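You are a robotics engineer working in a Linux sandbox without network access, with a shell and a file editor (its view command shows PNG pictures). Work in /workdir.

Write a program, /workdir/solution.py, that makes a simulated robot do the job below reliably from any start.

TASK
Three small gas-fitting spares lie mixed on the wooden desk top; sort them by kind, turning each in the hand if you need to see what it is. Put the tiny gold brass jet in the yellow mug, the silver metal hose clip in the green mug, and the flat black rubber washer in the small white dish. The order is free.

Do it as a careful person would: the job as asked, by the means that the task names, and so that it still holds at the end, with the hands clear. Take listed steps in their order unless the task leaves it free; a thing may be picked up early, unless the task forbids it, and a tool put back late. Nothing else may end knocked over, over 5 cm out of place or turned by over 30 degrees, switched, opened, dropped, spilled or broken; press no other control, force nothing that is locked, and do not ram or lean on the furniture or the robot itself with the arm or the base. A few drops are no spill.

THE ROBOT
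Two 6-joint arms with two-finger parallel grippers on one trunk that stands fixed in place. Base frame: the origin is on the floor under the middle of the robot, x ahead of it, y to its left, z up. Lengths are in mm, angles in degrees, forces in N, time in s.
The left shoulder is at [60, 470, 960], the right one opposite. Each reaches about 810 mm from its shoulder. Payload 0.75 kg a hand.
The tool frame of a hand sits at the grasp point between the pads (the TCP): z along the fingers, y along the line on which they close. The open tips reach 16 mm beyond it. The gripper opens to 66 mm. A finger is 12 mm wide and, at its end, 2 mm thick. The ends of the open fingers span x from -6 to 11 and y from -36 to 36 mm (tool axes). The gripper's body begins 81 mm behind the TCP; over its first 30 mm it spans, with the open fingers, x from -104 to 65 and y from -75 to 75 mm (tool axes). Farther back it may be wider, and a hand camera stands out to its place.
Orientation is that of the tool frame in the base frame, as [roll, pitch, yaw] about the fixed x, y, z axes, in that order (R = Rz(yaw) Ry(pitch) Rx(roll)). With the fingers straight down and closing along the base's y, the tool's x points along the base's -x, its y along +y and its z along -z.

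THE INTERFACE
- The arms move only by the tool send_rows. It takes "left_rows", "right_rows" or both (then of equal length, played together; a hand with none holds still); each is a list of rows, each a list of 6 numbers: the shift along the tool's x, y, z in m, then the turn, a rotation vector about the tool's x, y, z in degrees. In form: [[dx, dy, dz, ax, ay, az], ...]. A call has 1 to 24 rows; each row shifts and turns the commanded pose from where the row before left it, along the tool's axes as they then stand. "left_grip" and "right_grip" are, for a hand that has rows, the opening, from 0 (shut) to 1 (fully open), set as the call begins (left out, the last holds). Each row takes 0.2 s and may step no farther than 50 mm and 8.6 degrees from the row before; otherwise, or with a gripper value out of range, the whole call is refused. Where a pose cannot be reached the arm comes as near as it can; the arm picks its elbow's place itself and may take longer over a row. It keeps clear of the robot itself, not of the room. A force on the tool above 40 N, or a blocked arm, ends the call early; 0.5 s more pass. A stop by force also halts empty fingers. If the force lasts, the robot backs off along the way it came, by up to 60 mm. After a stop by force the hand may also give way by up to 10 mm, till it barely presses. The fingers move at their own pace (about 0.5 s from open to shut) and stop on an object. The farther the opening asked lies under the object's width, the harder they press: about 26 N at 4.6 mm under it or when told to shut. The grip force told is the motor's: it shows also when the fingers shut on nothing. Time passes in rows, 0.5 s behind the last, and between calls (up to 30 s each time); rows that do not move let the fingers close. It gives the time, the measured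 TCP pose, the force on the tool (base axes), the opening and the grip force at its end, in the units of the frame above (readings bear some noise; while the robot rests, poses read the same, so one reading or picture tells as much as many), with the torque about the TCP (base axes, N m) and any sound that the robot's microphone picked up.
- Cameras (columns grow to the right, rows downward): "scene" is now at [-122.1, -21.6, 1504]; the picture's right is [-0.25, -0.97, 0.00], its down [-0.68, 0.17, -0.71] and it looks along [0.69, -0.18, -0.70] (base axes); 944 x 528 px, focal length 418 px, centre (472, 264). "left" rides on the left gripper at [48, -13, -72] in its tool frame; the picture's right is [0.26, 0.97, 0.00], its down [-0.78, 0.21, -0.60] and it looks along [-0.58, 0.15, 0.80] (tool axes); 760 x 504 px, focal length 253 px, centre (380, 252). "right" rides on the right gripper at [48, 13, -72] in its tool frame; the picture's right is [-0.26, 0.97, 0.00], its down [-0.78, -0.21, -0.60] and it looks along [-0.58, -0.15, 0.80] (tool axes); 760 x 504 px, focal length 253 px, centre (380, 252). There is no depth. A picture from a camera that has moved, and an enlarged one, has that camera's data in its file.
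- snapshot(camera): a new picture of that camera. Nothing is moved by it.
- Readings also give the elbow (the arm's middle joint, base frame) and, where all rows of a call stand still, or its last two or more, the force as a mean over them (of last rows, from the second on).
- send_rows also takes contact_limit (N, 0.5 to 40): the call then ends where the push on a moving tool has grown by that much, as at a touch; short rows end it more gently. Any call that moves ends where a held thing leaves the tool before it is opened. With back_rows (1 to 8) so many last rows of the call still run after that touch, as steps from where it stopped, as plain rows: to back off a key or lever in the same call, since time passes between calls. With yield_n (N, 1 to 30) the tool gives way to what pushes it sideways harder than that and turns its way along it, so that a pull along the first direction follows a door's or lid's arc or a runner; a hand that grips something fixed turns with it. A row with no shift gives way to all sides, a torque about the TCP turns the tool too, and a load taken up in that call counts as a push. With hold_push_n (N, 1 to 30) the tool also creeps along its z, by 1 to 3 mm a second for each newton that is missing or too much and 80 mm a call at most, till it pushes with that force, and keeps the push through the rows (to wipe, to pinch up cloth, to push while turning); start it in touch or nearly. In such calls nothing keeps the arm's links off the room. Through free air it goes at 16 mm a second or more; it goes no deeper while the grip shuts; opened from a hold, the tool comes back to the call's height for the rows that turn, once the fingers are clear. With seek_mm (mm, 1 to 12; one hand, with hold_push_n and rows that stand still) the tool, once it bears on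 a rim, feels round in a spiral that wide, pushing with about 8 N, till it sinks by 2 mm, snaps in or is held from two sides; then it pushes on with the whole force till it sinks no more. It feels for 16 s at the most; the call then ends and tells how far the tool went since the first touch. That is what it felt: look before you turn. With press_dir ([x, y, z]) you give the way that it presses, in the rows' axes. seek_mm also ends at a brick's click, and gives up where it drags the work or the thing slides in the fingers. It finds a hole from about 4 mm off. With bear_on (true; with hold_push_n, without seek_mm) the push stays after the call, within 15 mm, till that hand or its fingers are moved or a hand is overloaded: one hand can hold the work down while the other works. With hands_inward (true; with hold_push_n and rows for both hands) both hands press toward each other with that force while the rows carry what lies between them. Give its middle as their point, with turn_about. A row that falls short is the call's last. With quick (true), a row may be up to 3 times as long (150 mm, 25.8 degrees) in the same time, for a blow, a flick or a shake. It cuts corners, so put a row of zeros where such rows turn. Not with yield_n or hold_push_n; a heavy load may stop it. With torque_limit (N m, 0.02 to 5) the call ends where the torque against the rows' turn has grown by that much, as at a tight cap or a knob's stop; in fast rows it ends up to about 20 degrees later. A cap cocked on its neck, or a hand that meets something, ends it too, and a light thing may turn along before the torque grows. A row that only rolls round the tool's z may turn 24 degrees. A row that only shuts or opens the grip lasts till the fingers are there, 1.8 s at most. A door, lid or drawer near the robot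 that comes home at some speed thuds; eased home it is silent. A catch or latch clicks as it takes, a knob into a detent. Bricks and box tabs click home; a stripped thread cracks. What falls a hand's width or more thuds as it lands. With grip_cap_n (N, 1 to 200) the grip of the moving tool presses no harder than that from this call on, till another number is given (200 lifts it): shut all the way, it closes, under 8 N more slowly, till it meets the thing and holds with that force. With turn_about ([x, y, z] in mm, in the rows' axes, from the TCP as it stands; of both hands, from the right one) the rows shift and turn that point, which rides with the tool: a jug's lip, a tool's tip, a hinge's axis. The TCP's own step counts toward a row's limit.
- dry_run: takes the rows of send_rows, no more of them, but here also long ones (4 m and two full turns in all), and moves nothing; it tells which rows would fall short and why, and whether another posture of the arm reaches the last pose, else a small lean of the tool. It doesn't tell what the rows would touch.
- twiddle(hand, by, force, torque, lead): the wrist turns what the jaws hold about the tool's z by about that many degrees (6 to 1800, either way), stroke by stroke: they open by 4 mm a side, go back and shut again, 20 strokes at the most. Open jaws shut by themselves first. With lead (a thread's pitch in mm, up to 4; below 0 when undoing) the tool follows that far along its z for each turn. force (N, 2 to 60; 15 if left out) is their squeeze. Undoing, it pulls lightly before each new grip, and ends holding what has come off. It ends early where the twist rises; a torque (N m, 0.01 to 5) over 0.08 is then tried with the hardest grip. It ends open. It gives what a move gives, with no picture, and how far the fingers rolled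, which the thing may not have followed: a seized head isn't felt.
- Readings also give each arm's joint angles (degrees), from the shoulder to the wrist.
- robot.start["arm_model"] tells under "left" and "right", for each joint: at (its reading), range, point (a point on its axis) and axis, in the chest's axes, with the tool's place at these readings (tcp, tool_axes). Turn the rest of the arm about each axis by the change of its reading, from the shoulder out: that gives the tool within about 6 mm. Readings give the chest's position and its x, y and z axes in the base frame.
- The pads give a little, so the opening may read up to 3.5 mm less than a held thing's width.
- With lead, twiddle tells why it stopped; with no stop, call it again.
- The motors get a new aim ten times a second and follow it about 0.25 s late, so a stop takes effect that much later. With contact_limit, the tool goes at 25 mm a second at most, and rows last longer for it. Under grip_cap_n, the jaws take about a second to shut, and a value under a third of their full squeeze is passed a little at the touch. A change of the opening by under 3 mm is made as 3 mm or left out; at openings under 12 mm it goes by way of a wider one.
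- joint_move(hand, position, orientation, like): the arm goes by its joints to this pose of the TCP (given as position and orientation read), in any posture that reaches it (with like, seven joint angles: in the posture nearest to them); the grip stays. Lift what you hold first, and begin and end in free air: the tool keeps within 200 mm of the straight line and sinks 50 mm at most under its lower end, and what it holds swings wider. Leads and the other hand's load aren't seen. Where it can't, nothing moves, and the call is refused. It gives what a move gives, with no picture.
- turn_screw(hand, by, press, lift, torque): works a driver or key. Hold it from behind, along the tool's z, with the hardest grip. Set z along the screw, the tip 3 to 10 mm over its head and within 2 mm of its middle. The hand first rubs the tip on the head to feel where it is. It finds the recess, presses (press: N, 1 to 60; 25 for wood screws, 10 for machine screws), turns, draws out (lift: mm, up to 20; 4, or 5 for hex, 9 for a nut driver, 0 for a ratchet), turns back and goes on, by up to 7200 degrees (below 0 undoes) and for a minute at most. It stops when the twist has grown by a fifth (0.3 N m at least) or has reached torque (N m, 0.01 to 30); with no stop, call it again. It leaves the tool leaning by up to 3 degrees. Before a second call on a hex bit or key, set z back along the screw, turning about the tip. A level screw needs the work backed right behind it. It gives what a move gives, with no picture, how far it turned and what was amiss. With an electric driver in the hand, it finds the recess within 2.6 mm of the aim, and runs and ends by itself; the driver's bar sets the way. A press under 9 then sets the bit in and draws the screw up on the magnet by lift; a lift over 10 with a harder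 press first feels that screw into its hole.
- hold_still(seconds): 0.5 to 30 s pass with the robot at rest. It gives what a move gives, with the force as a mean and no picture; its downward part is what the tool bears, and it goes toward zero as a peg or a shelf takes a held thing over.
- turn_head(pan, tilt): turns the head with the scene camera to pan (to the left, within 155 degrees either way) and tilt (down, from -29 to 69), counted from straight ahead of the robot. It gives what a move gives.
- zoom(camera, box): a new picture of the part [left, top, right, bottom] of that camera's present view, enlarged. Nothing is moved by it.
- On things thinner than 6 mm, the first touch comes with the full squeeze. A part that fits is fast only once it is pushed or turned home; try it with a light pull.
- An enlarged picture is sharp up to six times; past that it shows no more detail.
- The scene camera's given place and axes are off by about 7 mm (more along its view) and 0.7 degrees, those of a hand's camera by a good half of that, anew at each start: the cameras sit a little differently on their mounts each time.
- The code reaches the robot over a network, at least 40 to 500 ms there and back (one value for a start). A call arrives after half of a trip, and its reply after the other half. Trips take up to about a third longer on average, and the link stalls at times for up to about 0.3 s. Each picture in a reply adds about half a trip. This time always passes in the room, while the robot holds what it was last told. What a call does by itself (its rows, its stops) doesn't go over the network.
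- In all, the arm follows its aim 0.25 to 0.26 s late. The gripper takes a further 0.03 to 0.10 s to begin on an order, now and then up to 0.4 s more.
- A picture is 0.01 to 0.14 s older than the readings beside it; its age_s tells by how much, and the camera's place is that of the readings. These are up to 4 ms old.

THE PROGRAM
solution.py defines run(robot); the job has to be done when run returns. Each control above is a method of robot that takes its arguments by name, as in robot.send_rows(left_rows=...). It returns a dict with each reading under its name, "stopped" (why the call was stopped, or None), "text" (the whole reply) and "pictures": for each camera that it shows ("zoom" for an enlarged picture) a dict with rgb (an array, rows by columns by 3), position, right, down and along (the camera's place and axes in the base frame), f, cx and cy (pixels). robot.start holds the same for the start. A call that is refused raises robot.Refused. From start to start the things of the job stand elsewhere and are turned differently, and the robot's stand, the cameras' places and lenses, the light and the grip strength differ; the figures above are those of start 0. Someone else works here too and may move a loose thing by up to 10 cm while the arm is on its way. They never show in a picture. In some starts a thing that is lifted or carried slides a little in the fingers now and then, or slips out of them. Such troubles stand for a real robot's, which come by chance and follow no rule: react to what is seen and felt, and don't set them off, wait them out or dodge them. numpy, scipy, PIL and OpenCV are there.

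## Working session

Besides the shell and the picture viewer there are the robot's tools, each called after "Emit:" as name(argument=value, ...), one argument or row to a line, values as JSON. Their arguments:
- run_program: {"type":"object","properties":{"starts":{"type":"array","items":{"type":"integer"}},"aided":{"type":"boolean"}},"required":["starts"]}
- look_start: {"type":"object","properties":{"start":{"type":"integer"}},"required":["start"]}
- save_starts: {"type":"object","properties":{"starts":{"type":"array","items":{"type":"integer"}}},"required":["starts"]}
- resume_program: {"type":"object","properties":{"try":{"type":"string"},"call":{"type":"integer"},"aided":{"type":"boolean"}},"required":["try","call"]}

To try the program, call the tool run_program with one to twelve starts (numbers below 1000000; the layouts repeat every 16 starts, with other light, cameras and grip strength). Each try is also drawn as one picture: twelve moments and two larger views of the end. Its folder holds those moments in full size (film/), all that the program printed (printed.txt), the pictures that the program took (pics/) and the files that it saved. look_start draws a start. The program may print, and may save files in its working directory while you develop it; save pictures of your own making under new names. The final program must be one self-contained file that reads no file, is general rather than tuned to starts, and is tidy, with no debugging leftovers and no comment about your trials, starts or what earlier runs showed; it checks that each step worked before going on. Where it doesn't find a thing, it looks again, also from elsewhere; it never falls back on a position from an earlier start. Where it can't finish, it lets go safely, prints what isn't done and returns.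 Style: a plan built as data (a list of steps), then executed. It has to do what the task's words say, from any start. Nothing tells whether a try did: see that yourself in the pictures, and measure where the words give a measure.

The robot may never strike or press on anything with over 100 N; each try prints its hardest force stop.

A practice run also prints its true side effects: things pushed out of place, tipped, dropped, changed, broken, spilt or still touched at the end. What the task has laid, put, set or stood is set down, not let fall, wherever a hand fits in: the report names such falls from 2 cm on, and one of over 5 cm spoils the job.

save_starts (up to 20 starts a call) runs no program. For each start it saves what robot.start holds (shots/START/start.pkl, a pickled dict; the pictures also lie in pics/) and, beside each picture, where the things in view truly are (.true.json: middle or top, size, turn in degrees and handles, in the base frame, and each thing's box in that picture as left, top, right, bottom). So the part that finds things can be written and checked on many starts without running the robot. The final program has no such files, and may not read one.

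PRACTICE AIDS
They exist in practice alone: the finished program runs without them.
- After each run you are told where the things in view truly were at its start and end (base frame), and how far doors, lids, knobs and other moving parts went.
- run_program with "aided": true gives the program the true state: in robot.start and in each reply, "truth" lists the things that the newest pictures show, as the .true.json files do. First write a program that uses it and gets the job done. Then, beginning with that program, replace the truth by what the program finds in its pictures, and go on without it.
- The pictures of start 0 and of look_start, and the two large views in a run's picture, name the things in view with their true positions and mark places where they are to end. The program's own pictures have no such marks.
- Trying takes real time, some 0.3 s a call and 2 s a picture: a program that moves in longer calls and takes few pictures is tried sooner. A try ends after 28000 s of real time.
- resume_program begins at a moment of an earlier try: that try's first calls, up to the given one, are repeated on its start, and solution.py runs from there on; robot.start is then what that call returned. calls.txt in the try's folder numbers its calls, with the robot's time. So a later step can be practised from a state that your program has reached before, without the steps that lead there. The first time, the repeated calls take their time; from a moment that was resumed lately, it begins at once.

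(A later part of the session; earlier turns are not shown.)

Emit:
run_program(
  starts=[161,162,163,164,165,166,167,168,169,171,173,175],
  aided=true,
)

```text
start 161: the program ran to its end; ended at 191 s after 127 calls; force stops 0; side effects: none; picture: runs/026_start161/film.png
truly, at the start (base frame, mm): brass jet middle [422.0, -88.0, 806.0], turned -92.0 degrees; mug middle [608.0, -40.0, 847.0], turned 0.0 degrees; hose clip middle [484.0, -68.0, 804.0], turned -1.0 degrees; mug middle [497.0, -154.0, 847.0], turned 172.0 degrees; gas washer middle [468.0, 113.0, 801.0], turned -8.0 degrees; small dish middle [543.0, 80.0, 818.0], turned 179.0 degrees; calculator equals key middle [518.0, 202.0, 825.0], slid to -0.0 (shut 0.0, open 3.0); gas receipt middle [530.0, -300.0, 800.0], its own corners [[469.0, -360.0, 800.0], [567.0, -378.0, 800.0], [591.0, -240.0, 800.0], [493.0, -222.0, 800.0]], 100% lying open; calculator zero key middle [516.0, 231.0, 825.0], slid to -0.0 (shut 0.0, open 3.0); calculator plus key middle [549.0, 175.0, 825.0], slid to -0.0 (shut 0.0, open 3.0); calculator nine key middle [547.0, 204.0, 825.0], slid to -0.0 (shut 0.0, open 3.0); calculator clear key middle [514.0, 259.0, 825.0], slid to -0.0 (shut 0.0, open 3.0); calculator eight key middle [545.0, 233.0, 825.0], slid to -0.0 (shut 0.0, open 3.0); calculator minus key middle [578.0, 177.0, 825.0], slid to -0.0 (shut 0.0, open 3.0); calculator seven key middle [543.0, 261.0, 825.0], slid to -0.0 (shut 0.0, open 3.0); calculator six key middle [575.0, 206.0, 825.0], slid to -0.0 (shut 0.0, open 3.0)
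truly, at the end (base frame, mm): mug middle [608.0, -40.0, 847.0], turned 0.0 degrees; hose clip middle [525.0, -152.0, 811.0], turned 75.0 degrees; mug middle [497.0, -154.0, 847.0], turned 172.0 degrees; gas washer middle [542.0, 81.0, 805.0], turned -6.0 degrees; small dish middle [543.0, 80.0, 818.0], turned 179.0 degrees; calculator clear key middle [514.0, 259.0, 825.0], slid to -0.0 (shut 0.0, open 3.0); calculator zero key middle [516.0, 231.0, 825.0], slid to -0.0 (shut 0.0, open 3.0); garlic roll middle [508.0, -491.0, 823.0]; gas receipt middle [530.0, -300.0, 800.0], its own corners [[469.0, -360.0, 800.0], [567.0, -378.0, 800.0], [591.0, -240.0, 800.0], [493.0, -222.0, 800.0]], 100% lying open; calculator equals key middle [518.0, 202.0, 825.0], slid to -0.0 (shut 0.0, open 3.0); calculator seven key middle [543.0, 261.0, 825.0], slid to -0.0 (shut 0.0, open 3.0); calculator eight key middle [545.0, 233.0, 825.0], slid to -0.0 (shut 0.0, open 3.0); calculator nine key middle [547.0, 204.0, 825.0], slid to -0.0 (shut 0.0, open 3.0); calculator four key middle [571.0, 264.0, 825.0], slid to -0.0 (shut 0.0, open 3.0); calculator five key middle [573.0, 235.0, 825.0], slid to -0.0 (shut 0.0, open 3.0); calculator plus key middle [549.0, 175.0, 825.0], slid to -0.0 (shut 0.0, open 3.0)
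truly, parts that move: calculator equals key slides from 0 (shut) to 3 (open) mm: -0 at the start, -0 to -0 on the way, -0 at the end; calculator zero key slides from 0 (shut) to 3 (open) mm: -0 at the start, -0 to -0 on the way, -0 at the end; calculator plus key slides from 0 (shut) to 3 (open) mm: -0 at the start, -0 to -0 on the way, -0 at the end; calculator nine key slides from 0 (shut) to 3 (open) mm: -0 at the start, -0 to -0 on the way, -0 at the end; calculator clear key slides from 0 (shut) to 3 (open) mm: -0 at the start, -0 to -0 on the way, -0 at the end; calculator eight key slides from 0 (shut) to 3 (open) mm: -0 at the start, -0 to -0 on the way, -0 at the end; calculator minus key slides from 0 (shut) to 3 (open) mm: -0 at the start, -0 to -0 on the way, -0 at the end; calculator seven key slides from 0 (shut) to 3 (open) mm: -0 at the start, -0 to -0 on the way, -0 at the end
Done: rubber washer into the white dish
Done: brass jet into the yellow mug
Done: hose clip into the green mug
calls 127 pics 49 cpu 19

start 162: the program ran to its end; ended at 247 s after 151 calls; force stops 0; side effects: none; picture: runs/026_start162/film.png
truly, at the start (base frame, mm): brass jet middle [421.0, -126.0, 806.0], turned 81.0 degrees; mug middle [608.0, -40.0, 847.0], turned 0.0 degrees; hose clip middle [416.0, -221.0, 804.0], turned -66.0 degrees; mug middle [598.0, -150.0, 847.0], turned 0.0 degrees; gas washer middle [426.0, 140.0, 801.0], turned -4.0 degrees; small dish middle [471.0, 59.0, 818.0], turned 161.0 degrees; calculator equals key middle [518.0, 202.0, 825.0], slid to -0.0 (shut 0.0, open 3.0); calculator zero key middle [516.0, 231.0, 825.0], slid to -0.0 (shut 0.0, open 3.0); calculator plus key middle [549.0, 175.0, 825.0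], slid to -0.0 (shut 0.0, open 3.0); calculator nine key middle [547.0, 204.0, 825.0], slid to -0.0 (shut 0.0, open 3.0); gas receipt middle [530.0, -300.0, 800.0], its own corners [[469.0, -360.0, 800.0], [567.0, -378.0, 800.0], [591.0, -240.0, 800.0], [493.0, -222.0, 800.0]], 100% lying open; calculator clear key middle [514.0, 259.0, 825.0], slid to -0.0 (shut 0.0, open 3.0); calculator eight key middle [545.0, 233.0, 825.0], slid to -0.0 (shut 0.0, open 3.0); calculator minus key middle [578.0, 177.0, 825.0], slid to -0.0 (shut 0.0, open 3.0); calculator six key middle [575.0, 206.0, 825.0], slid to -0.0 (shut 0.0, open 3.0); calculator seven key middle [543.0, 261.0, 825.0], slid to -0.0 (shut 0.0, open 3.0)
truly, at the end (base frame, mm): brass jet middle [596.0, -32.0, 812.0], turned -102.0 degrees; mug middle [608.0, -40.0, 847.0], turned 0.0 degrees; mug middle [598.0, -150.0, 847.0], turned 0.0 degrees; gas washer middle [469.0, 61.0, 805.0], turned -9.0 degrees; small dish middle [471.0, 59.0, 818.0], turned 161.0 degrees; calculator clear key middle [514.0, 259.0, 825.0], slid to -0.0 (shut 0.0, open 3.0); calculator zero key middle [516.0, 231.0, 825.0], slid to -0.0 (shut 0.0, open 3.0); garlic roll middle [508.0, -491.0, 823.0]; gas receipt middle [530.0, -300.0, 800.0], its own corners [[469.0, -360.0, 800.0], [567.0, -378.0, 800.0], [591.0, -240.0, 800.0], [493.0, -222.0, 800.0]], 100% lying open; calculator equals key middle [518.0, 202.0, 825.0], slid to -0.0 (shut 0.0, open 3.0); calculator seven key middle [543.0, 261.0, 825.0], slid to -0.0 (shut 0.0, open 3.0); calculator eight key middle [545.0, 233.0, 825.0], slid to -0.0 (shut 0.0, open 3.0); calculator nine key middle [547.0, 204.0, 825.0], slid to -0.0 (shut 0.0, open 3.0); calculator four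 key middle [571.0, 264.0, 825.0], slid to -0.0 (shut 0.0, open 3.0); calculator five key middle [573.0, 235.0, 825.0], slid to -0.0 (shut 0.0, open 3.0); calculator plus key middle [549.0, 175.0, 825.0], slid to -0.0 (shut 0.0, open 3.0)
truly, parts that move: calculator equals key slides from 0 (shut) to 3 (open) mm: -0 at the start, -0 to -0 on the way, -0 at the end; calculator zero key slides from 0 (shut) to 3 (open) mm: -0 at the start, -0 to -0 on the way, -0 at the end; calculator plus key slides from 0 (shut) to 3 (open) mm: -0 at the start, -0 to -0 on the way, -0 at the end; calculator nine key slides from 0 (shut) to 3 (open) mm: -0 at the start, -0 to -0 on the way, -0 at the end; calculator clear key slides from 0 (shut) to 3 (open) mm: -0 at the start, -0 to -0 on the way, -0 at the end; calculator eight key slides from 0 (shut) to 3 (open) mm: -0 at the start, -0 to -0 on the way, -0 at the end; calculator minus key slides from 0 (shut) to 3 (open) mm: -0 at the start, -0 to -0 on the way, -0 at the end; calculator six key slides from 0 (shut) to 3 (open) mm: -0 at the start, -0 to -0 on the way, -0 at the end
hose clip: the hand camera does not show it
Done: rubber washer into the white dish
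Done: brass jet into the yellow mug
Done: hose clip into the green mug
calls 151 pics 61 cpu 25

start 163: the program ran to its end; ended at 232 s after 152 calls; force stops 0; side effects: none; picture: runs/026_start163/film.png
truly, at the start (base frame, mm): brass jet middle [504.0, -225.0, 806.0], turned 92.0 degrees; mug middle [587.0, -41.0, 847.0], turned 94.0 degrees; hose clip middle [493.0, -167.0, 804.0], turned 61.0 degrees; mug middle [598.0, -200.0, 847.0], turned 0.0 degrees; gas washer middle [425.0, -116.0, 801.0], turned -5.0 degrees; small dish middle [469.0, 8.0, 818.0], turned 31.0 degrees; calculator equals key middle [518.0, 151.0, 825.0], slid to -0.0 (shut 0.0, open 3.0); calculator zero key middle [516.0, 180.0, 825.0], slid to -0.0 (shut 0.0, open 3.0); calculator plus key middle [549.0, 125.0, 825.0], slid to -0.0 (shut 0.0, open 3.0); calculator nine key middle [547.0, 154.0, 825.0], slid to -0.0 (shut 0.0, open 3.0); calculator clear key middle [514.0, 209.0, 825.0], slid to -0.0 (shut 0.0, open 3.0); calculator eight key middle [545.0, 182.0, 825.0], slid to -0.0 (shut 0.0, open 3.0); calculator minus key middle [578.0, 127.0, 825.0], slid to -0.0 (shut 0.0, open 3.0); calculator seven key middle [543.0, 211.0, 825.0], slid to -0.0 (shut 0.0, open 3.0); calculator six key middle [576.0, 156.0, 825.0], slid to -0.0 (shut 0.0, open 3.0); calculator five key middle [573.0, 184.0, 825.0], slid to -0.0 (shut 0.0, open 3.0)
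truly, at the end (base frame, mm): mug middle [587.0, -41.0, 847.0], turned 94.0 degrees; mug middle [598.0, -200.0, 847.0], turned 0.0 degrees; gas washer middle [471.0, 10.0, 805.0], turned 17.0 degrees; small dish middle [469.0, 8.0, 818.0], turned 31.0 degrees; calculator clear key middle [514.0, 209.0, 825.0], slid to -0.0 (shut 0.0, open 3.0); calculator zero key middle [516.0, 180.0, 825.0], slid to -0.0 (shut 0.0, open 3.0); gas receipt middle [530.0, -350.0, 800.0], its own corners [[469.0, -410.0, 800.0], [567.0, -428.0, 800.0], [591.0, -290.0, 800.0], [493.0, -272.0, 800.0]], 100% lying open; calculator seven key middle [543.0, 211.0, 825.0], slid to -0.0 (shut 0.0, open 3.0); calculator equals key middle [518.0, 151.0, 825.0], slid to -0.0 (shut 0.0, open 3.0); calculator eight key middle [545.0, 182.0, 825.0], slid to -0.0 (shut 0.0, open 3.0); garlic roll middle [508.0, -541.0, 823.0]; calculator four key middle [571.0, 213.0, 825.0], slid to -0.0 (shut 0.0, open 3.0); calculator nine key middle [547.0, 154.0, 825.0], slid to -0.0 (shut 0.0, open 3.0); calculator five key middle [573.0, 184.0, 825.0], slid to -0.0 (shut 0.0, open 3.0); calculator plus key middle [549.0, 125.0, 825.0], slid to -0.0 (shut 0.0, open 3.0); calculator one key middle [600.0, 215.0, 825.0], slid to -0.0 (shut 0.0, open 3.0)
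truly, parts that move: calculator equals key slides from 0 (shut) to 3 (open) mm: -0 at the start, -0 to -0 on the way, -0 at the end; calculator zero key slides from 0 (shut) to 3 (open) mm: -0 at the start, -0 to -0 on the way, -0 at the end; calculator plus key slides from 0 (shut) to 3 (open) mm: -0 at the start, -0 to -0 on the way, -0 at the end; calculator nine key slides from 0 (shut) to 3 (open) mm: -0 at the start, -0 to -0 on the way, -0 at the end; calculator clear key slides from 0 (shut) to 3 (open) mm: -0 at the start, -0 to -0 on the way, -0 at the end; calculator eight key slides from 0 (shut) to 3 (open) mm: -0 at the start, -0 to -0 on the way, -0 at the end; calculator minus key slides from 0 (shut) to 3 (open) mm: -0 at the start, -0 to -0 on the way, -0 at the end; calculator seven key slides from 0 (shut) to 3 (open) mm: -0 at the start, -0 to -0 on the way, -0 at the end
rubber washer: the hand camera does not show it
Done: rubber washer into the white dish
Done: brass jet into the yellow mug
Done: hose clip into the green mug
calls 152 pics 58 cpu 25

start 164: the program ran to its end; ended at 180 s after 129 calls; force stops 0; side effects: none; picture: runs/026_start164/film.png
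truly, at the start (base frame, mm): mug middle [608.0, -40.0, 847.0], turned 0.0 degrees; hose clip middle [425.0, -248.0, 804.0], turned 56.0 degrees; mug middle [598.0, -150.0, 847.0], turned 0.0 degrees; gas washer middle [452.0, 131.0, 801.0], turned 158.0 degrees; small dish middle [560.0, 70.0, 818.0], turned -90.0 degrees; calculator equals key middle [518.0, 202.0, 825.0], slid to -0.0 (shut 0.0, open 3.0); calculator zero key middle [516.0, 231.0, 825.0], slid to -0.0 (shut 0.0, open 3.0); gas receipt middle [530.0, -300.0, 800.0], its own corners [[469.0, -360.0, 800.0], [567.0, -378.0, 800.0], [591.0, -240.0, 800.0], [493.0, -222.0, 800.0]], 100% lying open; calculator clear key middle [514.0, 259.0, 825.0], slid to -0.0 (shut 0.0, open 3.0); calculator plus key middle [549.0, 175.0, 825.0], slid to -0.0 (shut 0.0, open 3.0); calculator nine key middle [547.0, 204.0, 825.0], slid to -0.0 (shut 0.0, open 3.0); calculator eight key middle [545.0, 233.0, 825.0], slid to -0.0 (shut 0.0, open 3.0); calculator seven key middle [543.0, 261.0, 825.0], slid to -0.0 (shut 0.0, open 3.0); calculator minus key middle [578.0, 177.0, 825.0], slid to -0.0 (shut 0.0, open 3.0); calculator six key middle [575.0, 206.0, 825.0], slid to -0.0 (shut 0.0, open 3.0); calculator five key middle [573.0, 235.0, 825.0], slid to -0.0 (shut 0.0, open 3.0)
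truly, at the end (base frame, mm): brass jet middle [574.0, -49.0, 813.0], turned 127.0 degrees; mug middle [608.0, -40.0, 847.0], turned 0.0 degrees; mug middle [598.0, -150.0, 847.0], turned 0.0 degrees; gas washer middle [560.0, 67.0, 805.0], turned 161.0 degrees; small dish middle [560.0, 70.0, 818.0], turned -90.0 degrees; calculator clear key middle [514.0, 259.0, 825.0], slid to -0.0 (shut 0.0, open 3.0); calculator zero key middle [516.0, 231.0, 825.0], slid to -0.0 (shut 0.0, open 3.0); garlic roll middle [508.0, -491.0, 823.0]; gas receipt middle [530.0, -300.0, 800.0], its own corners [[469.0, -360.0, 800.0], [567.0, -378.0, 800.0], [591.0, -240.0, 800.0], [493.0, -222.0, 800.0]], 100% lying open; calculator equals key middle [518.0, 202.0, 825.0], slid to -0.0 (shut 0.0, open 3.0); calculator seven key middle [543.0, 261.0, 825.0], slid to -0.0 (shut 0.0, open 3.0); calculator eight key middle [545.0, 233.0, 825.0], slid to -0.0 (shut 0.0, open 3.0); calculator nine key middle [547.0, 204.0, 825.0], slid to -0.0 (shut 0.0, open 3.0); calculator four key middle [571.0, 264.0, 825.0], slid to -0.0 (shut 0.0, open 3.0); calculator five key middle [573.0, 235.0, 825.0], slid to -0.0 (shut 0.0, open 3.0); calculator plus key middle [549.0, 175.0, 825.0], slid to -0.0 (shut 0.0, open 3.0)
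truly, parts that move: calculator equals key slides from 0 (shut) to 3 (open) mm: -0 at the start, -0 to -0 on the way, -0 at the end; calculator zero key slides from 0 (shut) to 3 (open) mm: -0 at the start, -0 to -0 on the way, -0 at the end; calculator clear key slides from 0 (shut) to 3 (open) mm: -0 at the start, -0 to -0 on the way, -0 at the end; calculator plus key slides from 0 (shut) to 3 (open) mm: -0 at the start, -0 to -0 on the way, -0 at the end; calculator nine key slides from 0 (shut) to 3 (open) mm: -0 at the start, -0 to -0 on the way, -0 at the end; calculator eight key slides from 0 (shut) to 3 (open) mm: -0 at the start, -0 to -0 on the way, -0 at the end; calculator seven key slides from 0 (shut) to 3 (open) mm: -0 at the start, -0 to -0 on the way, -0 at the end; calculator minus key slides from 0 (shut) to 3 (open) mm: -0 at the start, -0 to -0 on the way, -0 at the end
Done: rubber washer into the white dish
Done: brass jet into the yellow mug
Done: hose clip into the green mug
calls 129 pics 50 cpu 19

start 165: the program ran to its end; ended at 173 s after 126 calls; force stops 0; side effects: none; picture: runs/026_start165/film.png
truly, at the start (base frame, mm): brass jet middle [478.0, -11.0, 806.0], turned -26.0 degrees; mug middle [608.0, -40.0, 847.0], turned 0.0 degrees; hose clip middle [415.0, -95.0, 804.0], turned -32.0 degrees; mug middle [598.0, -150.0, 847.0], turned 0.0 degrees; gas washer middle [477.0, 57.0, 801.0], turned -43.0 degrees; small dish middle [560.0, 70.0, 818.0], turned -90.0 degrees; calculator equals key middle [518.0, 201.0, 825.0], slid to -0.0 (shut 0.0, open 3.0); calculator zero key middle [516.0, 230.0, 825.0], slid to -0.0 (shut 0.0, open 3.0); calculator plus key middle [549.0, 175.0, 825.0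], slid to -0.0 (shut 0.0, open 3.0); gas receipt middle [530.0, -300.0, 800.0], its own corners [[469.0, -360.0, 800.0], [567.0, -378.0, 800.0], [591.0, -240.0, 800.0], [493.0, -222.0, 800.0]], 100% lying open; calculator clear key middle [514.0, 259.0, 825.0], slid to -0.0 (shut 0.0, open 3.0); calculator nine key middle [547.0, 204.0, 825.0], slid to -0.0 (shut 0.0, open 3.0); calculator eight key middle [545.0, 232.0, 825.0], slid to -0.0 (shut 0.0, open 3.0); calculator minus key middle [578.0, 177.0, 825.0], slid to -0.0 (shut 0.0, open 3.0); calculator seven key middle [543.0, 261.0, 825.0], slid to -0.0 (shut 0.0, open 3.0); calculator six key middle [576.0, 206.0, 825.0], slid to -0.0 (shut 0.0, open 3.0)
truly, at the end (base frame, mm): brass jet middle [585.0, -55.0, 812.0], turned 64.0 degrees; mug middle [608.0, -40.0, 847.0], turned 0.0 degrees; mug middle [598.0, -150.0, 847.0], turned 0.0 degrees; gas washer middle [560.0, 69.0, 805.0], turned -61.0 degrees; small dish middle [560.0, 70.0, 818.0], turned -90.0 degrees; calculator clear key middle [514.0, 259.0, 825.0], slid to -0.0 (shut 0.0, open 3.0); calculator zero key middle [516.0, 230.0, 825.0], slid to -0.0 (shut 0.0, open 3.0); calculator equals key middle [518.0, 201.0, 825.0], slid to -0.0 (shut 0.0, open 3.0); calculator seven key middle [543.0, 261.0, 825.0], slid to -0.0 (shut 0.0, open 3.0); gas receipt middle [530.0, -300.0, 800.0], its own corners [[469.0, -360.0, 800.0], [567.0, -378.0, 800.0], [591.0, -240.0, 800.0], [493.0, -222.0, 800.0]], 100% lying open; garlic roll middle [508.0, -491.0, 823.0]; calculator eight key middle [545.0, 232.0, 825.0], slid to -0.0 (shut 0.0, open 3.0); calculator nine key middle [547.0, 204.0, 825.0], slid to -0.0 (shut 0.0, open 3.0); calculator four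 key middle [571.0, 263.0, 825.0], slid to -0.0 (shut 0.0, open 3.0); calculator five key middle [574.0, 234.0, 825.0], slid to -0.0 (shut 0.0, open 3.0); calculator plus key middle [549.0, 175.0, 825.0], slid to -0.0 (shut 0.0, open 3.0)
truly, parts that move: calculator equals key slides from 0 (shut) to 3 (open) mm: -0 at the start, -0 to -0 on the way, -0 at the end; calculator zero key slides from 0 (shut) to 3 (open) mm: -0 at the start, -0 to -0 on the way, -0 at the end; calculator plus key slides from 0 (shut) to 3 (open) mm: -0 at the start, -0 to -0 on the way, -0 at the end; calculator clear key slides from 0 (shut) to 3 (open) mm: -0 at the start, -0 to -0 on the way, -0 at the end; calculator nine key slides from 0 (shut) to 3 (open) mm: -0 at the start, -0 to -0 on the way, -0 at the end; calculator eight key slides from 0 (shut) to 3 (open) mm: -0 at the start, -0 to -0 on the way, -0 at the end; calculator minus key slides from 0 (shut) to 3 (open) mm: -0 at the start, -0 to -0 on the way, -0 at the end; calculator seven key slides from 0 (shut) to 3 (open) mm: -0 at the start, -0 to -0 on the way, -0 at the end
Done: rubber washer into the white dish
Done: brass jet into the yellow mug
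Done: hose clip into the green mug
calls 126 pics 49 cpu 19

start 166: the program ran to its end; ended at 201 s after 140 calls; force stops 0; side effects: none; picture: runs/026_start166/film.png
truly, at the start (base frame, mm): brass jet middle [483.0, 33.0, 806.0], turned 178.0 degrees; mug middle [569.0, -33.0, 847.0], turned 179.0 degrees; hose clip middle [481.0, -169.0, 804.0], turned 92.0 degrees; mug middle [576.0, -154.0, 847.0], turned 180.0 degrees; gas washer middle [442.0, 124.0, 801.0], turned -135.0 degrees; small dish middle [560.0, 70.0, 818.0], turned -90.0 degrees; calculator equals key middle [518.0, 202.0, 825.0], slid to -0.0 (shut 0.0, open 3.0); calculator zero key middle [516.0, 231.0, 825.0], slid to -0.0 (shut 0.0, open 3.0); calculator clear key middle [514.0, 259.0, 825.0], slid to -0.0 (shut 0.0, open 3.0); gas receipt middle [530.0, -300.0, 800.0], its own corners [[469.0, -360.0, 800.0], [567.0, -378.0, 800.0], [591.0, -240.0, 800.0], [493.0, -222.0, 800.0]], 100% lying open; calculator plus key middle [549.0, 175.0, 825.0], slid to -0.0 (shut 0.0, open 3.0); calculator nine key middle [547.0, 204.0, 825.0], slid to -0.0 (shut 0.0, open 3.0); calculator eight key middle [545.0, 233.0, 825.0], slid to -0.0 (shut 0.0, open 3.0); calculator seven key middle [543.0, 261.0, 825.0], slid to -0.0 (shut 0.0, open 3.0); calculator minus key middle [578.0, 177.0, 825.0], slid to -0.0 (shut 0.0, open 3.0); calculator six key middle [575.0, 206.0, 825.0], slid to -0.0 (shut 0.0, open 3.0)
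truly, at the end (base frame, mm): brass jet middle [587.0, -41.0, 813.0], turned -108.0 degrees; mug middle [569.0, -33.0, 847.0], turned 179.0 degrees; mug middle [576.0, -154.0, 847.0], turned 180.0 degrees; gas washer middle [565.0, 67.0, 805.0], turned -131.0 degrees; small dish middle [560.0, 70.0, 818.0], turned -90.0 degrees; calculator clear key middle [514.0, 259.0, 825.0], slid to -0.0 (shut 0.0, open 3.0); calculator zero key middle [516.0, 231.0, 825.0], slid to -0.0 (shut 0.0, open 3.0); garlic roll middle [508.0, -491.0, 823.0]; gas receipt middle [530.0, -300.0, 800.0], its own corners [[469.0, -360.0, 800.0], [567.0, -378.0, 800.0], [591.0, -240.0, 800.0], [493.0, -222.0, 800.0]], 100% lying open; calculator seven key middle [543.0, 261.0, 825.0], slid to -0.0 (shut 0.0, open 3.0); calculator equals key middle [518.0, 202.0, 825.0], slid to -0.0 (shut 0.0, open 3.0); calculator eight key middle [545.0, 233.0, 825.0], slid to -0.0 (shut 0.0, open 3.0); calculator nine key middle [547.0, 204.0, 825.0], slid to -0.0 (shut 0.0, open 3.0); calculator four key middle [571.0, 264.0, 825.0], slid to -0.0 (shut 0.0, open 3.0); calculator five key middle [573.0, 235.0, 825.0], slid to -0.0 (shut 0.0, open 3.0); calculator plus key middle [549.0, 175.0, 825.0], slid to -0.0 (shut 0.0, open 3.0)
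truly, parts that move: calculator equals key slides from 0 (shut) to 3 (open) mm: -0 at the start, -0 to -0 on the way, -0 at the end; calculator zero key slides from 0 (shut) to 3 (open) mm: -0 at the start, -0 to -0 on the way, -0 at the end; calculator clear key slides from 0 (shut) to 3 (open) mm: -0 at the start, -0 to -0 on the way, -0 at the end; calculator plus key slides from 0 (shut) to 3 (open) mm: -0 at the start, -0 to -0 on the way, -0 at the end; calculator nine key slides from 0 (shut) to 3 (open) mm: -0 at the start, -0 to -0 on the way, -0 at the end; calculator eight key slides from 0 (shut) to 3 (open) mm: -0 at the start, -0 to -0 on the way, -0 at the end; calculator seven key slides from 0 (shut) to 3 (open) mm: -0 at the start, -0 to -0 on the way, -0 at the end; calculator minus key slides from 0 (shut) to 3 (open) mm: -0 at the start, -0 to -0 on the way, -0 at the end
Done: rubber washer into the white dish
Done: brass jet into the yellow mug
Done: hose clip into the green mug
calls 140 pics 51 cpu 19

start 167: the program ran to its end; ended at 200 s after 132 calls; force stops 0; side effects: none; picture: runs/026_start167/film.png
truly, at the start (base frame, mm): brass jet middle [480.0, -151.0, 806.0], turned 83.0 degrees; mug middle [608.0, -40.0, 847.0], turned 0.0 degrees; hose clip middle [502.0, -83.0, 804.0], turned 63.0 degrees; mug middle [598.0, -150.0, 847.0], turned 0.0 degrees; gas washer middle [483.0, 75.0, 801.0], turned 40.0 degrees; small dish middle [560.0, 70.0, 818.0], turned -90.0 degrees; calculator equals key middle [518.0, 201.0, 825.0], slid to -0.0 (shut 0.0, open 3.0); calculator zero key middle [516.0, 230.0, 825.0], slid to -0.0 (shut 0.0, open 3.0); calculator clear key middle [514.0, 259.0, 825.0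], slid to -0.0 (shut 0.0, open 3.0); calculator plus key middle [549.0, 175.0, 825.0], slid to -0.0 (shut 0.0, open 3.0); calculator nine key middle [547.0, 204.0, 825.0], slid to -0.0 (shut 0.0, open 3.0); calculator eight key middle [545.0, 232.0, 825.0], slid to -0.0 (shut 0.0, open 3.0); calculator seven key middle [543.0, 261.0, 825.0], slid to -0.0 (shut 0.0, open 3.0); calculator minus key middle [578.0, 177.0, 825.0], slid to -0.0 (shut 0.0, open 3.0); calculator six key middle [576.0, 206.0, 825.0], slid to -0.0 (shut 0.0, open 3.0); calculator five key middle [574.0, 234.0, 825.0], slid to -0.0 (shut 0.0, open 3.0)
truly, at the end (base frame, mm): mug middle [608.0, -40.0, 847.0], turned 0.0 degrees; mug middle [598.0, -150.0, 847.0], turned 0.0 degrees; gas washer middle [598.0, 83.0, 805.0], turned 35.0 degrees; small dish middle [597.0, 84.0, 818.0], turned -90.0 degrees; calculator clear key middle [514.0, 259.0, 825.0], slid to -0.0 (shut 0.0, open 3.0); calculator zero key middle [516.0, 230.0, 825.0], slid to -0.0 (shut 0.0, open 3.0); calculator equals key middle [518.0, 201.0, 825.0], slid to -0.0 (shut 0.0, open 3.0); calculator seven key middle [543.0, 261.0, 825.0], slid to -0.0 (shut 0.0, open 3.0); gas receipt middle [530.0, -300.0, 800.0], its own corners [[469.0, -360.0, 800.0], [567.0, -378.0, 800.0], [591.0, -240.0, 800.0], [493.0, -222.0, 800.0]], 100% lying open; garlic roll middle [508.0, -491.0, 823.0]; calculator eight key middle [545.0, 232.0, 825.0], slid to -0.0 (shut 0.0, open 3.0); calculator nine key middle [547.0, 204.0, 825.0], slid to -0.0 (shut 0.0, open 3.0); calculator four key middle [571.0, 263.0, 825.0], slid to -0.0 (shut 0.0, open 3.0); calculator five key middle [574.0, 234.0, 825.0], slid to -0.0 (shut 0.0, open 3.0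); calculator plus key middle [549.0, 175.0, 825.0], slid to -0.0 (shut 0.0, open 3.0); calculator six key middle [576.0, 206.0, 825.0], slid to -0.0 (shut 0.0, open 3.0)
truly, parts that move: calculator equals key slides from 0 (shut) to 3 (open) mm: -0 at the start, -0 to -0 on the way, -0 at the end; calculator zero key slides from 0 (shut) to 3 (open) mm: -0 at the start, -0 to -0 on the way, -0 at the end; calculator clear key slides from 0 (shut) to 3 (open) mm: -0 at the start, -0 to -0 on the way, -0 at the end; calculator plus key slides from 0 (shut) to 3 (open) mm: -0 at the start, -0 to -0 on the way, -0 at the end; calculator nine key slides from 0 (shut) to 3 (open) mm: -0 at the start, -0 to -0 on the way, -0 at the end; calculator eight key slides from 0 (shut) to 3 (open) mm: -0 at the start, -0 to -0 on the way, -0 at the end; calculator seven key slides from 0 (shut) to 3 (open) mm: -0 at the start, -0 to -0 on the way, -0 at the end; calculator minus key slides from 0 (shut) to 3 (open) mm: -0 at the start, -0 to -0 on the way, -0 at the end
Done: rubber washer into the white dish
Done: brass jet into the yellow mug
Done: hose clip into the green mug
calls 132 pics 52 cpu 21

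start 168: the program ran to its end; ended at 172 s after 132 calls; force stops 0; side effects: none; picture: runs/026_start168/film.png
truly, at the start (base frame, mm): brass jet middle [412.0, -145.0, 806.0], turned -47.0 degrees; mug middle [608.0, -40.0, 847.0], turned 0.0 degrees; hose clip middle [486.0, -153.0, 804.0], turned -120.0 degrees; mug middle [598.0, -150.0, 847.0], turned 0.0 degrees; gas washer middle [470.0, 57.0, 801.0], turned 98.0 degrees; small dish middle [560.0, 70.0, 818.0], turned -90.0 degrees; gas receipt middle [530.0, -300.0, 800.0], its own corners [[469.0, -360.0, 800.0], [567.0, -378.0, 800.0], [591.0, -240.0, 800.0], [493.0, -222.0, 800.0]], 100% lying open; calculator equals key middle [518.0, 202.0, 825.0], slid to -0.0 (shut 0.0, open 3.0); calculator zero key middle [516.0, 231.0, 825.0], slid to -0.0 (shut 0.0, open 3.0); calculator plus key middle [549.0, 175.0, 825.0], slid to -0.0 (shut 0.0, open 3.0); calculator nine key middle [547.0, 204.0, 825.0], slid to -0.0 (shut 0.0, open 3.0); calculator clear key middle [514.0, 259.0, 825.0], slid to -0.0 (shut 0.0, open 3.0); garlic roll middle [508.0, -491.0, 823.0]; calculator eight key middle [545.0, 233.0, 825.0], slid to -0.0 (shut 0.0, open 3.0); calculator minus key middle [578.0, 177.0, 825.0], slid to -0.0 (shut 0.0, open 3.0); calculator six key middle [575.0, 206.0, 825.0], slid to -0.0 (shut 0.0, open 3.0)
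truly, at the end (base frame, mm): mug middle [608.0, -40.0, 847.0], turned 0.0 degrees; hose clip middle [587.0, -142.0, 811.0], turned -114.0 degrees; mug middle [598.0, -150.0, 847.0], turned 0.0 degrees; gas washer middle [563.0, 70.0, 805.0], turned 87.0 degrees; small dish middle [560.0, 70.0, 818.0], turned -90.0 degrees; calculator clear key middle [514.0, 259.0, 825.0], slid to -0.0 (shut 0.0, open 3.0); calculator zero key middle [516.0, 231.0, 825.0], slid to -0.0 (shut 0.0, open 3.0); garlic roll middle [508.0, -491.0, 823.0]; gas receipt middle [530.0, -300.0, 800.0], its own corners [[469.0, -360.0, 800.0], [567.0, -378.0, 800.0], [591.0, -240.0, 800.0], [493.0, -222.0, 800.0]], 100% lying open; calculator equals key middle [518.0, 202.0, 825.0], slid to -0.0 (shut 0.0, open 3.0); calculator seven key middle [543.0, 261.0, 825.0], slid to -0.0 (shut 0.0, open 3.0); calculator eight key middle [545.0, 233.0, 825.0], slid to -0.0 (shut 0.0, open 3.0); calculator nine key middle [547.0, 204.0, 825.0], slid to -0.0 (shut 0.0, open 3.0); calculator four key middle [571.0, 264.0, 825.0], slid to -0.0 (shut 0.0, open 3.0); calculator five key middle [573.0, 235.0, 825.0], slid to -0.0 (shut 0.0, open 3.0); calculator plus key middle [549.0, 175.0, 825.0], slid to -0.0 (shut 0.0, open 3.0)
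truly, parts that move: calculator equals key slides from 0 (shut) to 3 (open) mm: -0 at the start, -0 to -0 on the way, -0 at the end; calculator zero key slides from 0 (shut) to 3 (open) mm: -0 at the start, -0 to -0 on the way, -0 at the end; calculator plus key slides from 0 (shut) to 3 (open) mm: -0 at the start, -0 to -0 on the way, -0 at the end; calculator nine key slides from 0 (shut) to 3 (open) mm: -0 at the start, -0 to -0 on the way, -0 at the end; calculator clear key slides from 0 (shut) to 3 (open) mm: -0 at the start, -0 to -0 on the way, -0 at the end; calculator eight key slides from 0 (shut) to 3 (open) mm: -0 at the start, -0 to -0 on the way, -0 at the end; calculator minus key slides from 0 (shut) to 3 (open) mm: -0 at the start, -0 to -0 on the way, -0 at the end; calculator six key slides from 0 (shut) to 3 (open) mm: -0 at the start, -0 to -0 on the way, -0 at the end
Done: rubber washer into the white dish
Done: brass jet into the yellow mug
Done: hose clip into the green mug
calls 132 pics 50 cpu 20

start 169: the program ran to its end; ended at 250 s after 188 calls; force stops 0; side effects: none; picture: runs/026_start169/film.png
truly, at the start (base frame, mm): brass jet middle [493.0, 89.0, 806.0], turned -136.0 degrees; mug middle [608.0, -40.0, 847.0], turned 0.0 degrees; hose clip middle [492.0, -161.0, 804.0], turned 124.0 degrees; mug middle [598.0, -150.0, 847.0], turned 0.0 degrees; gas washer middle [486.0, 11.0, 801.0], turned 160.0 degrees; small dish middle [573.0, 65.0, 818.0], turned 2.0 degrees; calculator equals key middle [518.0, 202.0, 825.0], slid to -0.0 (shut 0.0, open 3.0); calculator zero key middle [516.0, 231.0, 825.0], slid to -0.0 (shut 0.0, open 3.0); calculator plus key middle [549.0, 175.0, 825.0],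 slid to -0.0 (shut 0.0, open 3.0); calculator clear key middle [514.0, 259.0, 825.0], slid to -0.0 (shut 0.0, open 3.0); calculator nine key middle [547.0, 204.0, 825.0], slid to -0.0 (shut 0.0, open 3.0); calculator eight key middle [545.0, 233.0, 825.0], slid to -0.0 (shut 0.0, open 3.0); calculator seven key middle [543.0, 261.0, 825.0], slid to -0.0 (shut 0.0, open 3.0); calculator minus key middle [578.0, 177.0, 825.0], slid to -0.0 (shut 0.0, open 3.0); calculator six key middle [575.0, 206.0, 825.0], slid to -0.0 (shut 0.0, open 3.0); calculator five key middle [573.0, 235.0, 825.0], slid to -0.0 (shut 0.0, open 3.0)
truly, at the end (base frame, mm): mug middle [608.0, -40.0, 847.0], turned 0.0 degrees; hose clip middle [601.0, -144.0, 811.0], turned 82.0 degrees; mug middle [598.0, -150.0, 847.0], turned 0.0 degrees; gas washer middle [572.0, 64.0, 805.0], turned 163.0 degrees; small dish middle [573.0, 65.0, 818.0], turned 3.0 degrees; calculator clear key middle [514.0, 259.0, 825.0], slid to -0.0 (shut 0.0, open 3.0); calculator zero key middle [516.0, 231.0, 825.0], slid to -0.0 (shut 0.0, open 3.0); calculator seven key middle [543.0, 261.0, 825.0], slid to -0.0 (shut 0.0, open 3.0); calculator equals key middle [518.0, 202.0, 825.0], slid to -0.0 (shut 0.0, open 3.0); garlic roll middle [508.0, -491.0, 823.0]; gas receipt middle [530.0, -300.0, 800.0], its own corners [[469.0, -360.0, 800.0], [567.0, -378.0, 800.0], [591.0, -240.0, 800.0], [493.0, -222.0, 800.0]], 100% lying open; calculator eight key middle [545.0, 233.0, 825.0], slid to -0.0 (shut 0.0, open 3.0); calculator nine key middle [547.0, 204.0, 825.0], slid to -0.0 (shut 0.0, open 3.0); calculator four key middle [571.0, 264.0, 825.0], slid to -0.0 (shut 0.0, open 3.0); calculator five key middle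 [573.0, 235.0, 825.0], slid to -0.0 (shut 0.0, open 3.0); calculator plus key middle [549.0, 175.0, 825.0], slid to -0.0 (shut 0.0, open 3.0)
truly, parts that move: calculator equals key slides from 0 (shut) to 3 (open) mm: -0 at the start, -0 to -0 on the way, -0 at the end; calculator zero key slides from 0 (shut) to 3 (open) mm: -0 at the start, -0 to -0 on the way, -0 at the end; calculator plus key slides from 0 (shut) to 3 (open) mm: -0 at the start, -0 to -0 on the way, -0 at the end; calculator clear key slides from 0 (shut) to 3 (open) mm: -0 at the start, -0 to -0 on the way, -0 at the end; calculator nine key slides from 0 (shut) to 3 (open) mm: -0 at the start, -0 to -0 on the way, -0 at the end; calculator eight key slides from 0 (shut) to 3 (open) mm: -0 at the start, -0 to -0 on the way, -0 at the end; calculator seven key slides from 0 (shut) to 3 (open) mm: -0 at the start, -0 to -0 on the way, -0 at the end; calculator minus key slides from 0 (shut) to 3 (open) mm: -0 at the start, -0 to -0 on the way, -0 at the end
brass jet: it was put down for the other hand
Done: rubber washer into the white dish
Done: brass jet into the yellow mug
Done: hose clip into the green mug
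calls 188 pics 66 cpu 26

start 171: the program ran to its end; ended at 181 s after 142 calls; force stops 0; side effects: none; picture: runs/026_start171/film.png
truly, at the start (base frame, mm): brass jet middle [560.0, -105.0, 806.0], turned 92.0 degrees; mug middle [658.0, -40.0, 847.0], turned 0.0 degrees; hose clip middle [561.0, -28.0, 804.0], turned -133.0 degrees; mug middle [648.0, -150.0, 847.0], turned 0.0 degrees; gas washer middle [500.0, 110.0, 801.0], turned 125.0 degrees; small dish middle [589.0, 61.0, 818.0], turned 84.0 degrees; calculator equals key middle [568.0, 202.0, 825.0], slid to -0.0 (shut 0.0, open 3.0); calculator zero key middle [566.0, 231.0, 825.0], slid to -0.0 (shut 0.0, open 3.0); calculator plus key middle [599.0, 175.0, 825.0], slid to -0.0 (shut 0.0, open 3.0); calculator clear key middle [564.0, 259.0, 825.0], slid to -0.0 (shut 0.0, open 3.0); calculator nine key middle [597.0, 204.0, 825.0], slid to -0.0 (shut 0.0, open 3.0); calculator eight key middle [595.0, 233.0, 825.0], slid to -0.0 (shut 0.0, open 3.0); calculator seven key middle [593.0, 261.0, 825.0], slid to -0.0 (shut 0.0, open 3.0); calculator minus key middle [628.0, 177.0, 825.0], slid to -0.0 (shut 0.0, open 3.0); calculator six key middle [625.0, 206.0, 825.0], slid to -0.0 (shut 0.0, open 3.0)
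truly, at the end (base frame, mm): brass jet middle [649.0, -22.0, 813.0], turned -169.0 degrees; mug middle [658.0, -40.0, 847.0], turned 0.0 degrees; hose clip middle [634.0, -145.0, 811.0], turned -130.0 degrees; mug middle [648.0, -150.0, 847.0], turned 0.0 degrees; gas washer middle [589.0, 60.0, 805.0], turned 124.0 degrees; small dish middle [589.0, 61.0, 818.0], turned 84.0 degrees; calculator clear key middle [564.0, 259.0, 825.0], slid to -0.0 (shut 0.0, open 3.0); calculator zero key middle [566.0, 231.0, 825.0], slid to -0.0 (shut 0.0, open 3.0); calculator equals key middle [568.0, 202.0, 825.0], slid to -0.0 (shut 0.0, open 3.0); garlic roll middle [558.0, -491.0, 823.0]; calculator seven key middle [593.0, 261.0, 825.0], slid to -0.0 (shut 0.0, open 3.0); gas receipt middle [580.0, -300.0, 800.0], its own corners [[519.0, -360.0, 800.0], [617.0, -378.0, 800.0], [641.0, -240.0, 800.0], [543.0, -222.0, 800.0]], 100% lying open; calculator eight key middle [595.0, 233.0, 825.0], slid to -0.0 (shut 0.0, open 3.0)
truly, parts that move: calculator equals key slides from 0 (shut) to 3 (open) mm: -0 at the start, -0 to -0 on the way, -0 at the end; calculator zero key slides from 0 (shut) to 3 (open) mm: -0 at the start, -0 to -0 on the way, -0 at the end; calculator plus key slides from 0 (shut) to 3 (open) mm: -0 at the start, -0 to -0 on the way, -0 at the end; calculator clear key slides from 0 (shut) to 3 (open) mm: -0 at the start, -0 to -0 on the way, -0 at the end; calculator nine key slides from 0 (shut) to 3 (open) mm: -0 at the start, -0 to -0 on the way, -0 at the end; calculator eight key slides from 0 (shut) to 3 (open) mm: -0 at the start, -0 to -0 on the way, -0 at the end; calculator seven key slides from 0 (shut) to 3 (open) mm: -0 at the start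, -0 to -0 on the way, -0 at the end; calculator minus key slides from 0 (shut) to 3 (open) mm: -0 at the start, -0 to -0 on the way, -0 at the end
Done: rubber washer into the white dish
Done: brass jet into the yellow mug
Done: hose clip into the green mug
calls 142 pics 51 cpu 19

start 173: the program ran to its end; ended at 196 s after 141 calls; force stops 0; side effects: none; picture: runs/026_start173/film.png
truly, at the start (base frame, mm): mug middle [608.0, -40.0, 847.0], turned 0.0 degrees; hose clip middle [430.0, -64.0, 804.0], turned 113.0 degrees; mug middle [598.0, -150.0, 847.0], turned 0.0 degrees; gas washer middle [519.0, -27.0, 801.0], turned 92.0 degrees; small dish middle [498.0, 70.0, 818.0], turned -168.0 degrees; gas receipt middle [530.0, -300.0, 800.0], its own corners [[469.0, -360.0, 800.0], [567.0, -378.0, 800.0], [591.0, -240.0, 800.0], [493.0, -222.0, 800.0]], 100% lying open; calculator equals key middle [518.0, 202.0, 825.0], slid to -0.0 (shut 0.0, open 3.0); calculator zero key middle [516.0, 231.0, 825.0], slid to -0.0 (shut 0.0, open 3.0); calculator plus key middle [549.0, 175.0, 825.0], slid to -0.0 (shut 0.0, open 3.0); calculator nine key middle [547.0, 204.0, 825.0], slid to -0.0 (shut 0.0, open 3.0); calculator clear key middle [514.0, 259.0, 825.0], slid to -0.0 (shut 0.0, open 3.0); garlic roll middle [508.0, -491.0, 823.0]; calculator eight key middle [545.0, 233.0, 825.0], slid to -0.0 (shut 0.0, open 3.0); calculator minus key middle [578.0, 177.0, 825.0], slid to -0.0 (shut 0.0, open 3.0); calculator seven key middle [543.0, 261.0, 825.0], slid to -0.0 (shut 0.0, open 3.0); calculator six key middle [575.0, 206.0, 825.0], slid to -0.0 (shut 0.0, open 3.0)
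truly, at the end (base frame, mm): brass jet middle [516.0, -134.0, 807.0], turned -22.0 degrees; mug middle [608.0, -40.0, 847.0], turned 0.0 degrees; mug middle [569.0, -160.0, 847.0], turned -1.0 degrees; gas washer middle [498.0, 73.0, 805.0], turned 120.0 degrees; small dish middle [498.0, 70.0, 818.0], turned -168.0 degrees; calculator clear key middle [514.0, 259.0, 825.0], slid to -0.0 (shut 0.0, open 3.0); calculator zero key middle [516.0, 231.0, 825.0], slid to -0.0 (shut 0.0, open 3.0); calculator equals key middle [518.0, 202.0, 825.0], slid to -0.0 (shut 0.0, open 3.0); calculator seven key middle [543.0, 261.0, 825.0], slid to -0.0 (shut 0.0, open 3.0); calculator eight key middle [545.0, 233.0, 825.0], slid to -0.0 (shut 0.0, open 3.0); garlic roll middle [508.0, -491.0, 823.0]; gas receipt middle [530.0, -300.0, 800.0], its own corners [[469.0, -360.0, 800.0], [567.0, -378.0, 800.0], [591.0, -240.0, 800.0], [493.0, -222.0, 800.0]], 100% lying open; calculator nine key middle [547.0, 204.0, 825.0], slid to -0.0 (shut 0.0, open 3.0); calculator four key middle [571.0, 264.0, 825.0], slid to -0.0 (shut 0.0, open 3.0); calculator five key middle [573.0, 235.0, 825.0], slid to -0.0 (shut 0.0, open 3.0); calculator plus key middle [549.0, 175.0, 825.0], slid to -0.0 (shut 0.0, open 3.0)
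truly, parts that move: calculator equals key slides from 0 (shut) to 3 (open) mm: -0 at the start, -0 to -0 on the way, -0 at the end; calculator zero key slides from 0 (shut) to 3 (open) mm: -0 at the start, -0 to -0 on the way, -0 at the end; calculator plus key slides from 0 (shut) to 3 (open) mm: -0 at the start, -0 to -0 on the way, -0 at the end; calculator nine key slides from 0 (shut) to 3 (open) mm: -0 at the start, -0 to -0 on the way, -0 at the end; calculator clear key slides from 0 (shut) to 3 (open) mm: -0 at the start, -0 to -0 on the way, -0 at the end; calculator eight key slides from 0 (shut) to 3 (open) mm: -0 at the start, -0 to -0 on the way, -0 at the end; calculator minus key slides from 0 (shut) to 3 (open) mm: -0 at the start, -0 to -0 on the way, -0 at the end; calculator seven key slides from 0 (shut) to 3 (open) mm: -0 at the start, -0 to -0 on the way, -0 at the end
brass jet: something on the desk was moved
brass jet: the fingers did not close on it
brass jet: the hand had no room to take it
brass jet: the hand had no room to take it
brass jet: the hand had no room to take it
brass jet: the hand had no room to take it
brass jet: the hand had no room to take it
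brass jet: the hand had no room to take it
brass jet: the hand had no room to take it
Done: rubber washer into the white dish
NOT DONE: brass jet into the yellow mug
Done: hose clip into the green mug
calls 141 pics 66 cpu 53

start 175: the program ran to its end; ended at 222 s after 132 calls; force stops 0; side effects: none; picture: runs/026_start175/film.png
truly, at the start (base frame, mm): brass jet middle [516.0, -231.0, 806.0], turned 132.0 degrees; mug middle [575.0, -93.0, 847.0], turned -4.0 degrees; hose clip middle [467.0, -246.0, 804.0], turned -41.0 degrees; mug middle [598.0, -200.0, 847.0], turned 0.0 degrees; gas washer middle [473.0, -76.0, 801.0], turned 75.0 degrees; small dish middle [545.0, 7.0, 818.0], turned 178.0 degrees; calculator equals key middle [518.0, 151.0, 825.0], slid to -0.0 (shut 0.0, open 3.0); calculator zero key middle [516.0, 180.0, 825.0], slid to -0.0 (shut 0.0, open 3.0); calculator plus key middle [549.0, 125.0, 825.0], slid to -0.0 (shut 0.0, open 3.0); calculator nine key middle [547.0, 154.0, 825.0], slid to -0.0 (shut 0.0, open 3.0); calculator clear key middle [514.0, 209.0, 825.0], slid to -0.0 (shut 0.0, open 3.0); calculator eight key middle [545.0, 182.0, 825.0], slid to -0.0 (shut 0.0, open 3.0); calculator minus key middle [578.0, 127.0, 825.0], slid to -0.0 (shut 0.0, open 3.0); calculator six key middle [576.0, 156.0, 825.0], slid to -0.0 (shut 0.0, open 3.0); calculator seven key middle [543.0, 211.0, 825.0], slid to -0.0 (shut 0.0, open 3.0); calculator five key middle [573.0, 184.0, 825.0], slid to -0.0 (shut 0.0, open 3.0)
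truly, at the end (base frame, mm): mug middle [577.0, -93.0, 847.0], turned -4.0 degrees; mug middle [623.0, -217.0, 847.0], turned 0.0 degrees; gas washer middle [548.0, 10.0, 805.0], turned 85.0 degrees; small dish middle [545.0, 7.0, 818.0], turned 178.0 degrees; calculator clear key middle [514.0, 209.0, 825.0], slid to -0.0 (shut 0.0, open 3.0); calculator zero key middle [516.0, 180.0, 825.0], slid to -0.0 (shut 0.0, open 3.0); calculator seven key middle [543.0, 211.0, 825.0], slid to -0.0 (shut 0.0, open 3.0); gas receipt middle [530.0, -350.0, 800.0], its own corners [[469.0, -410.0, 800.0], [567.0, -428.0, 800.0], [591.0, -290.0, 800.0], [493.0, -272.0, 800.0]], 100% lying open; calculator equals key middle [518.0, 151.0, 825.0], slid to -0.0 (shut 0.0, open 3.0); calculator eight key middle [545.0, 182.0, 825.0], slid to -0.0 (shut 0.0, open 3.0); calculator four key middle [571.0, 213.0, 825.0], slid to -0.0 (shut 0.0, open 3.0); calculator nine key middle [547.0, 154.0, 825.0], slid to -0.0 (shut 0.0, open 3.0); garlic roll middle [508.0, -541.0, 823.0]; calculator five key middle [573.0, 184.0, 825.0], slid to -0.0 (shut 0.0, open 3.0); calculator plus key middle [549.0, 125.0, 825.0], slid to -0.0 (shut 0.0, open 3.0); calculator one key middle [600.0, 215.0, 825.0], slid to -0.0 (shut 0.0, open 3.0)
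truly, parts that move: calculator equals key slides from 0 (shut) to 3 (open) mm: -0 at the start, -0 to -0 on the way, -0 at the end; calculator zero key slides from 0 (shut) to 3 (open) mm: -0 at the start, -0 to -0 on the way, -0 at the end; calculator plus key slides from 0 (shut) to 3 (open) mm: -0 at the start, -0 to -0 on the way, -0 at the end; calculator nine key slides from 0 (shut) to 3 (open) mm: -0 at the start, -0 to -0 on the way, -0 at the end; calculator clear key slides from 0 (shut) to 3 (open) mm: -0 at the start, -0 to -0 on the way, -0 at the end; calculator eight key slides from 0 (shut) to 3 (open) mm: -0 at the start, -0 to -0 on the way, -0 at the end; calculator minus key slides from 0 (shut) to 3 (open) mm: -0 at the start, -0 to -0 on the way, -0 at the end; calculator six key slides from 0 (shut) to 3 (open) mm: -0 at the start, -0 to -0 on the way, -0 at the end
brass jet: something on the desk was moved
Done: rubber washer into the white dish
Done: brass jet into the yellow mug
Done: hose clip into the green mug
calls 132 pics 55 cpu 24
```

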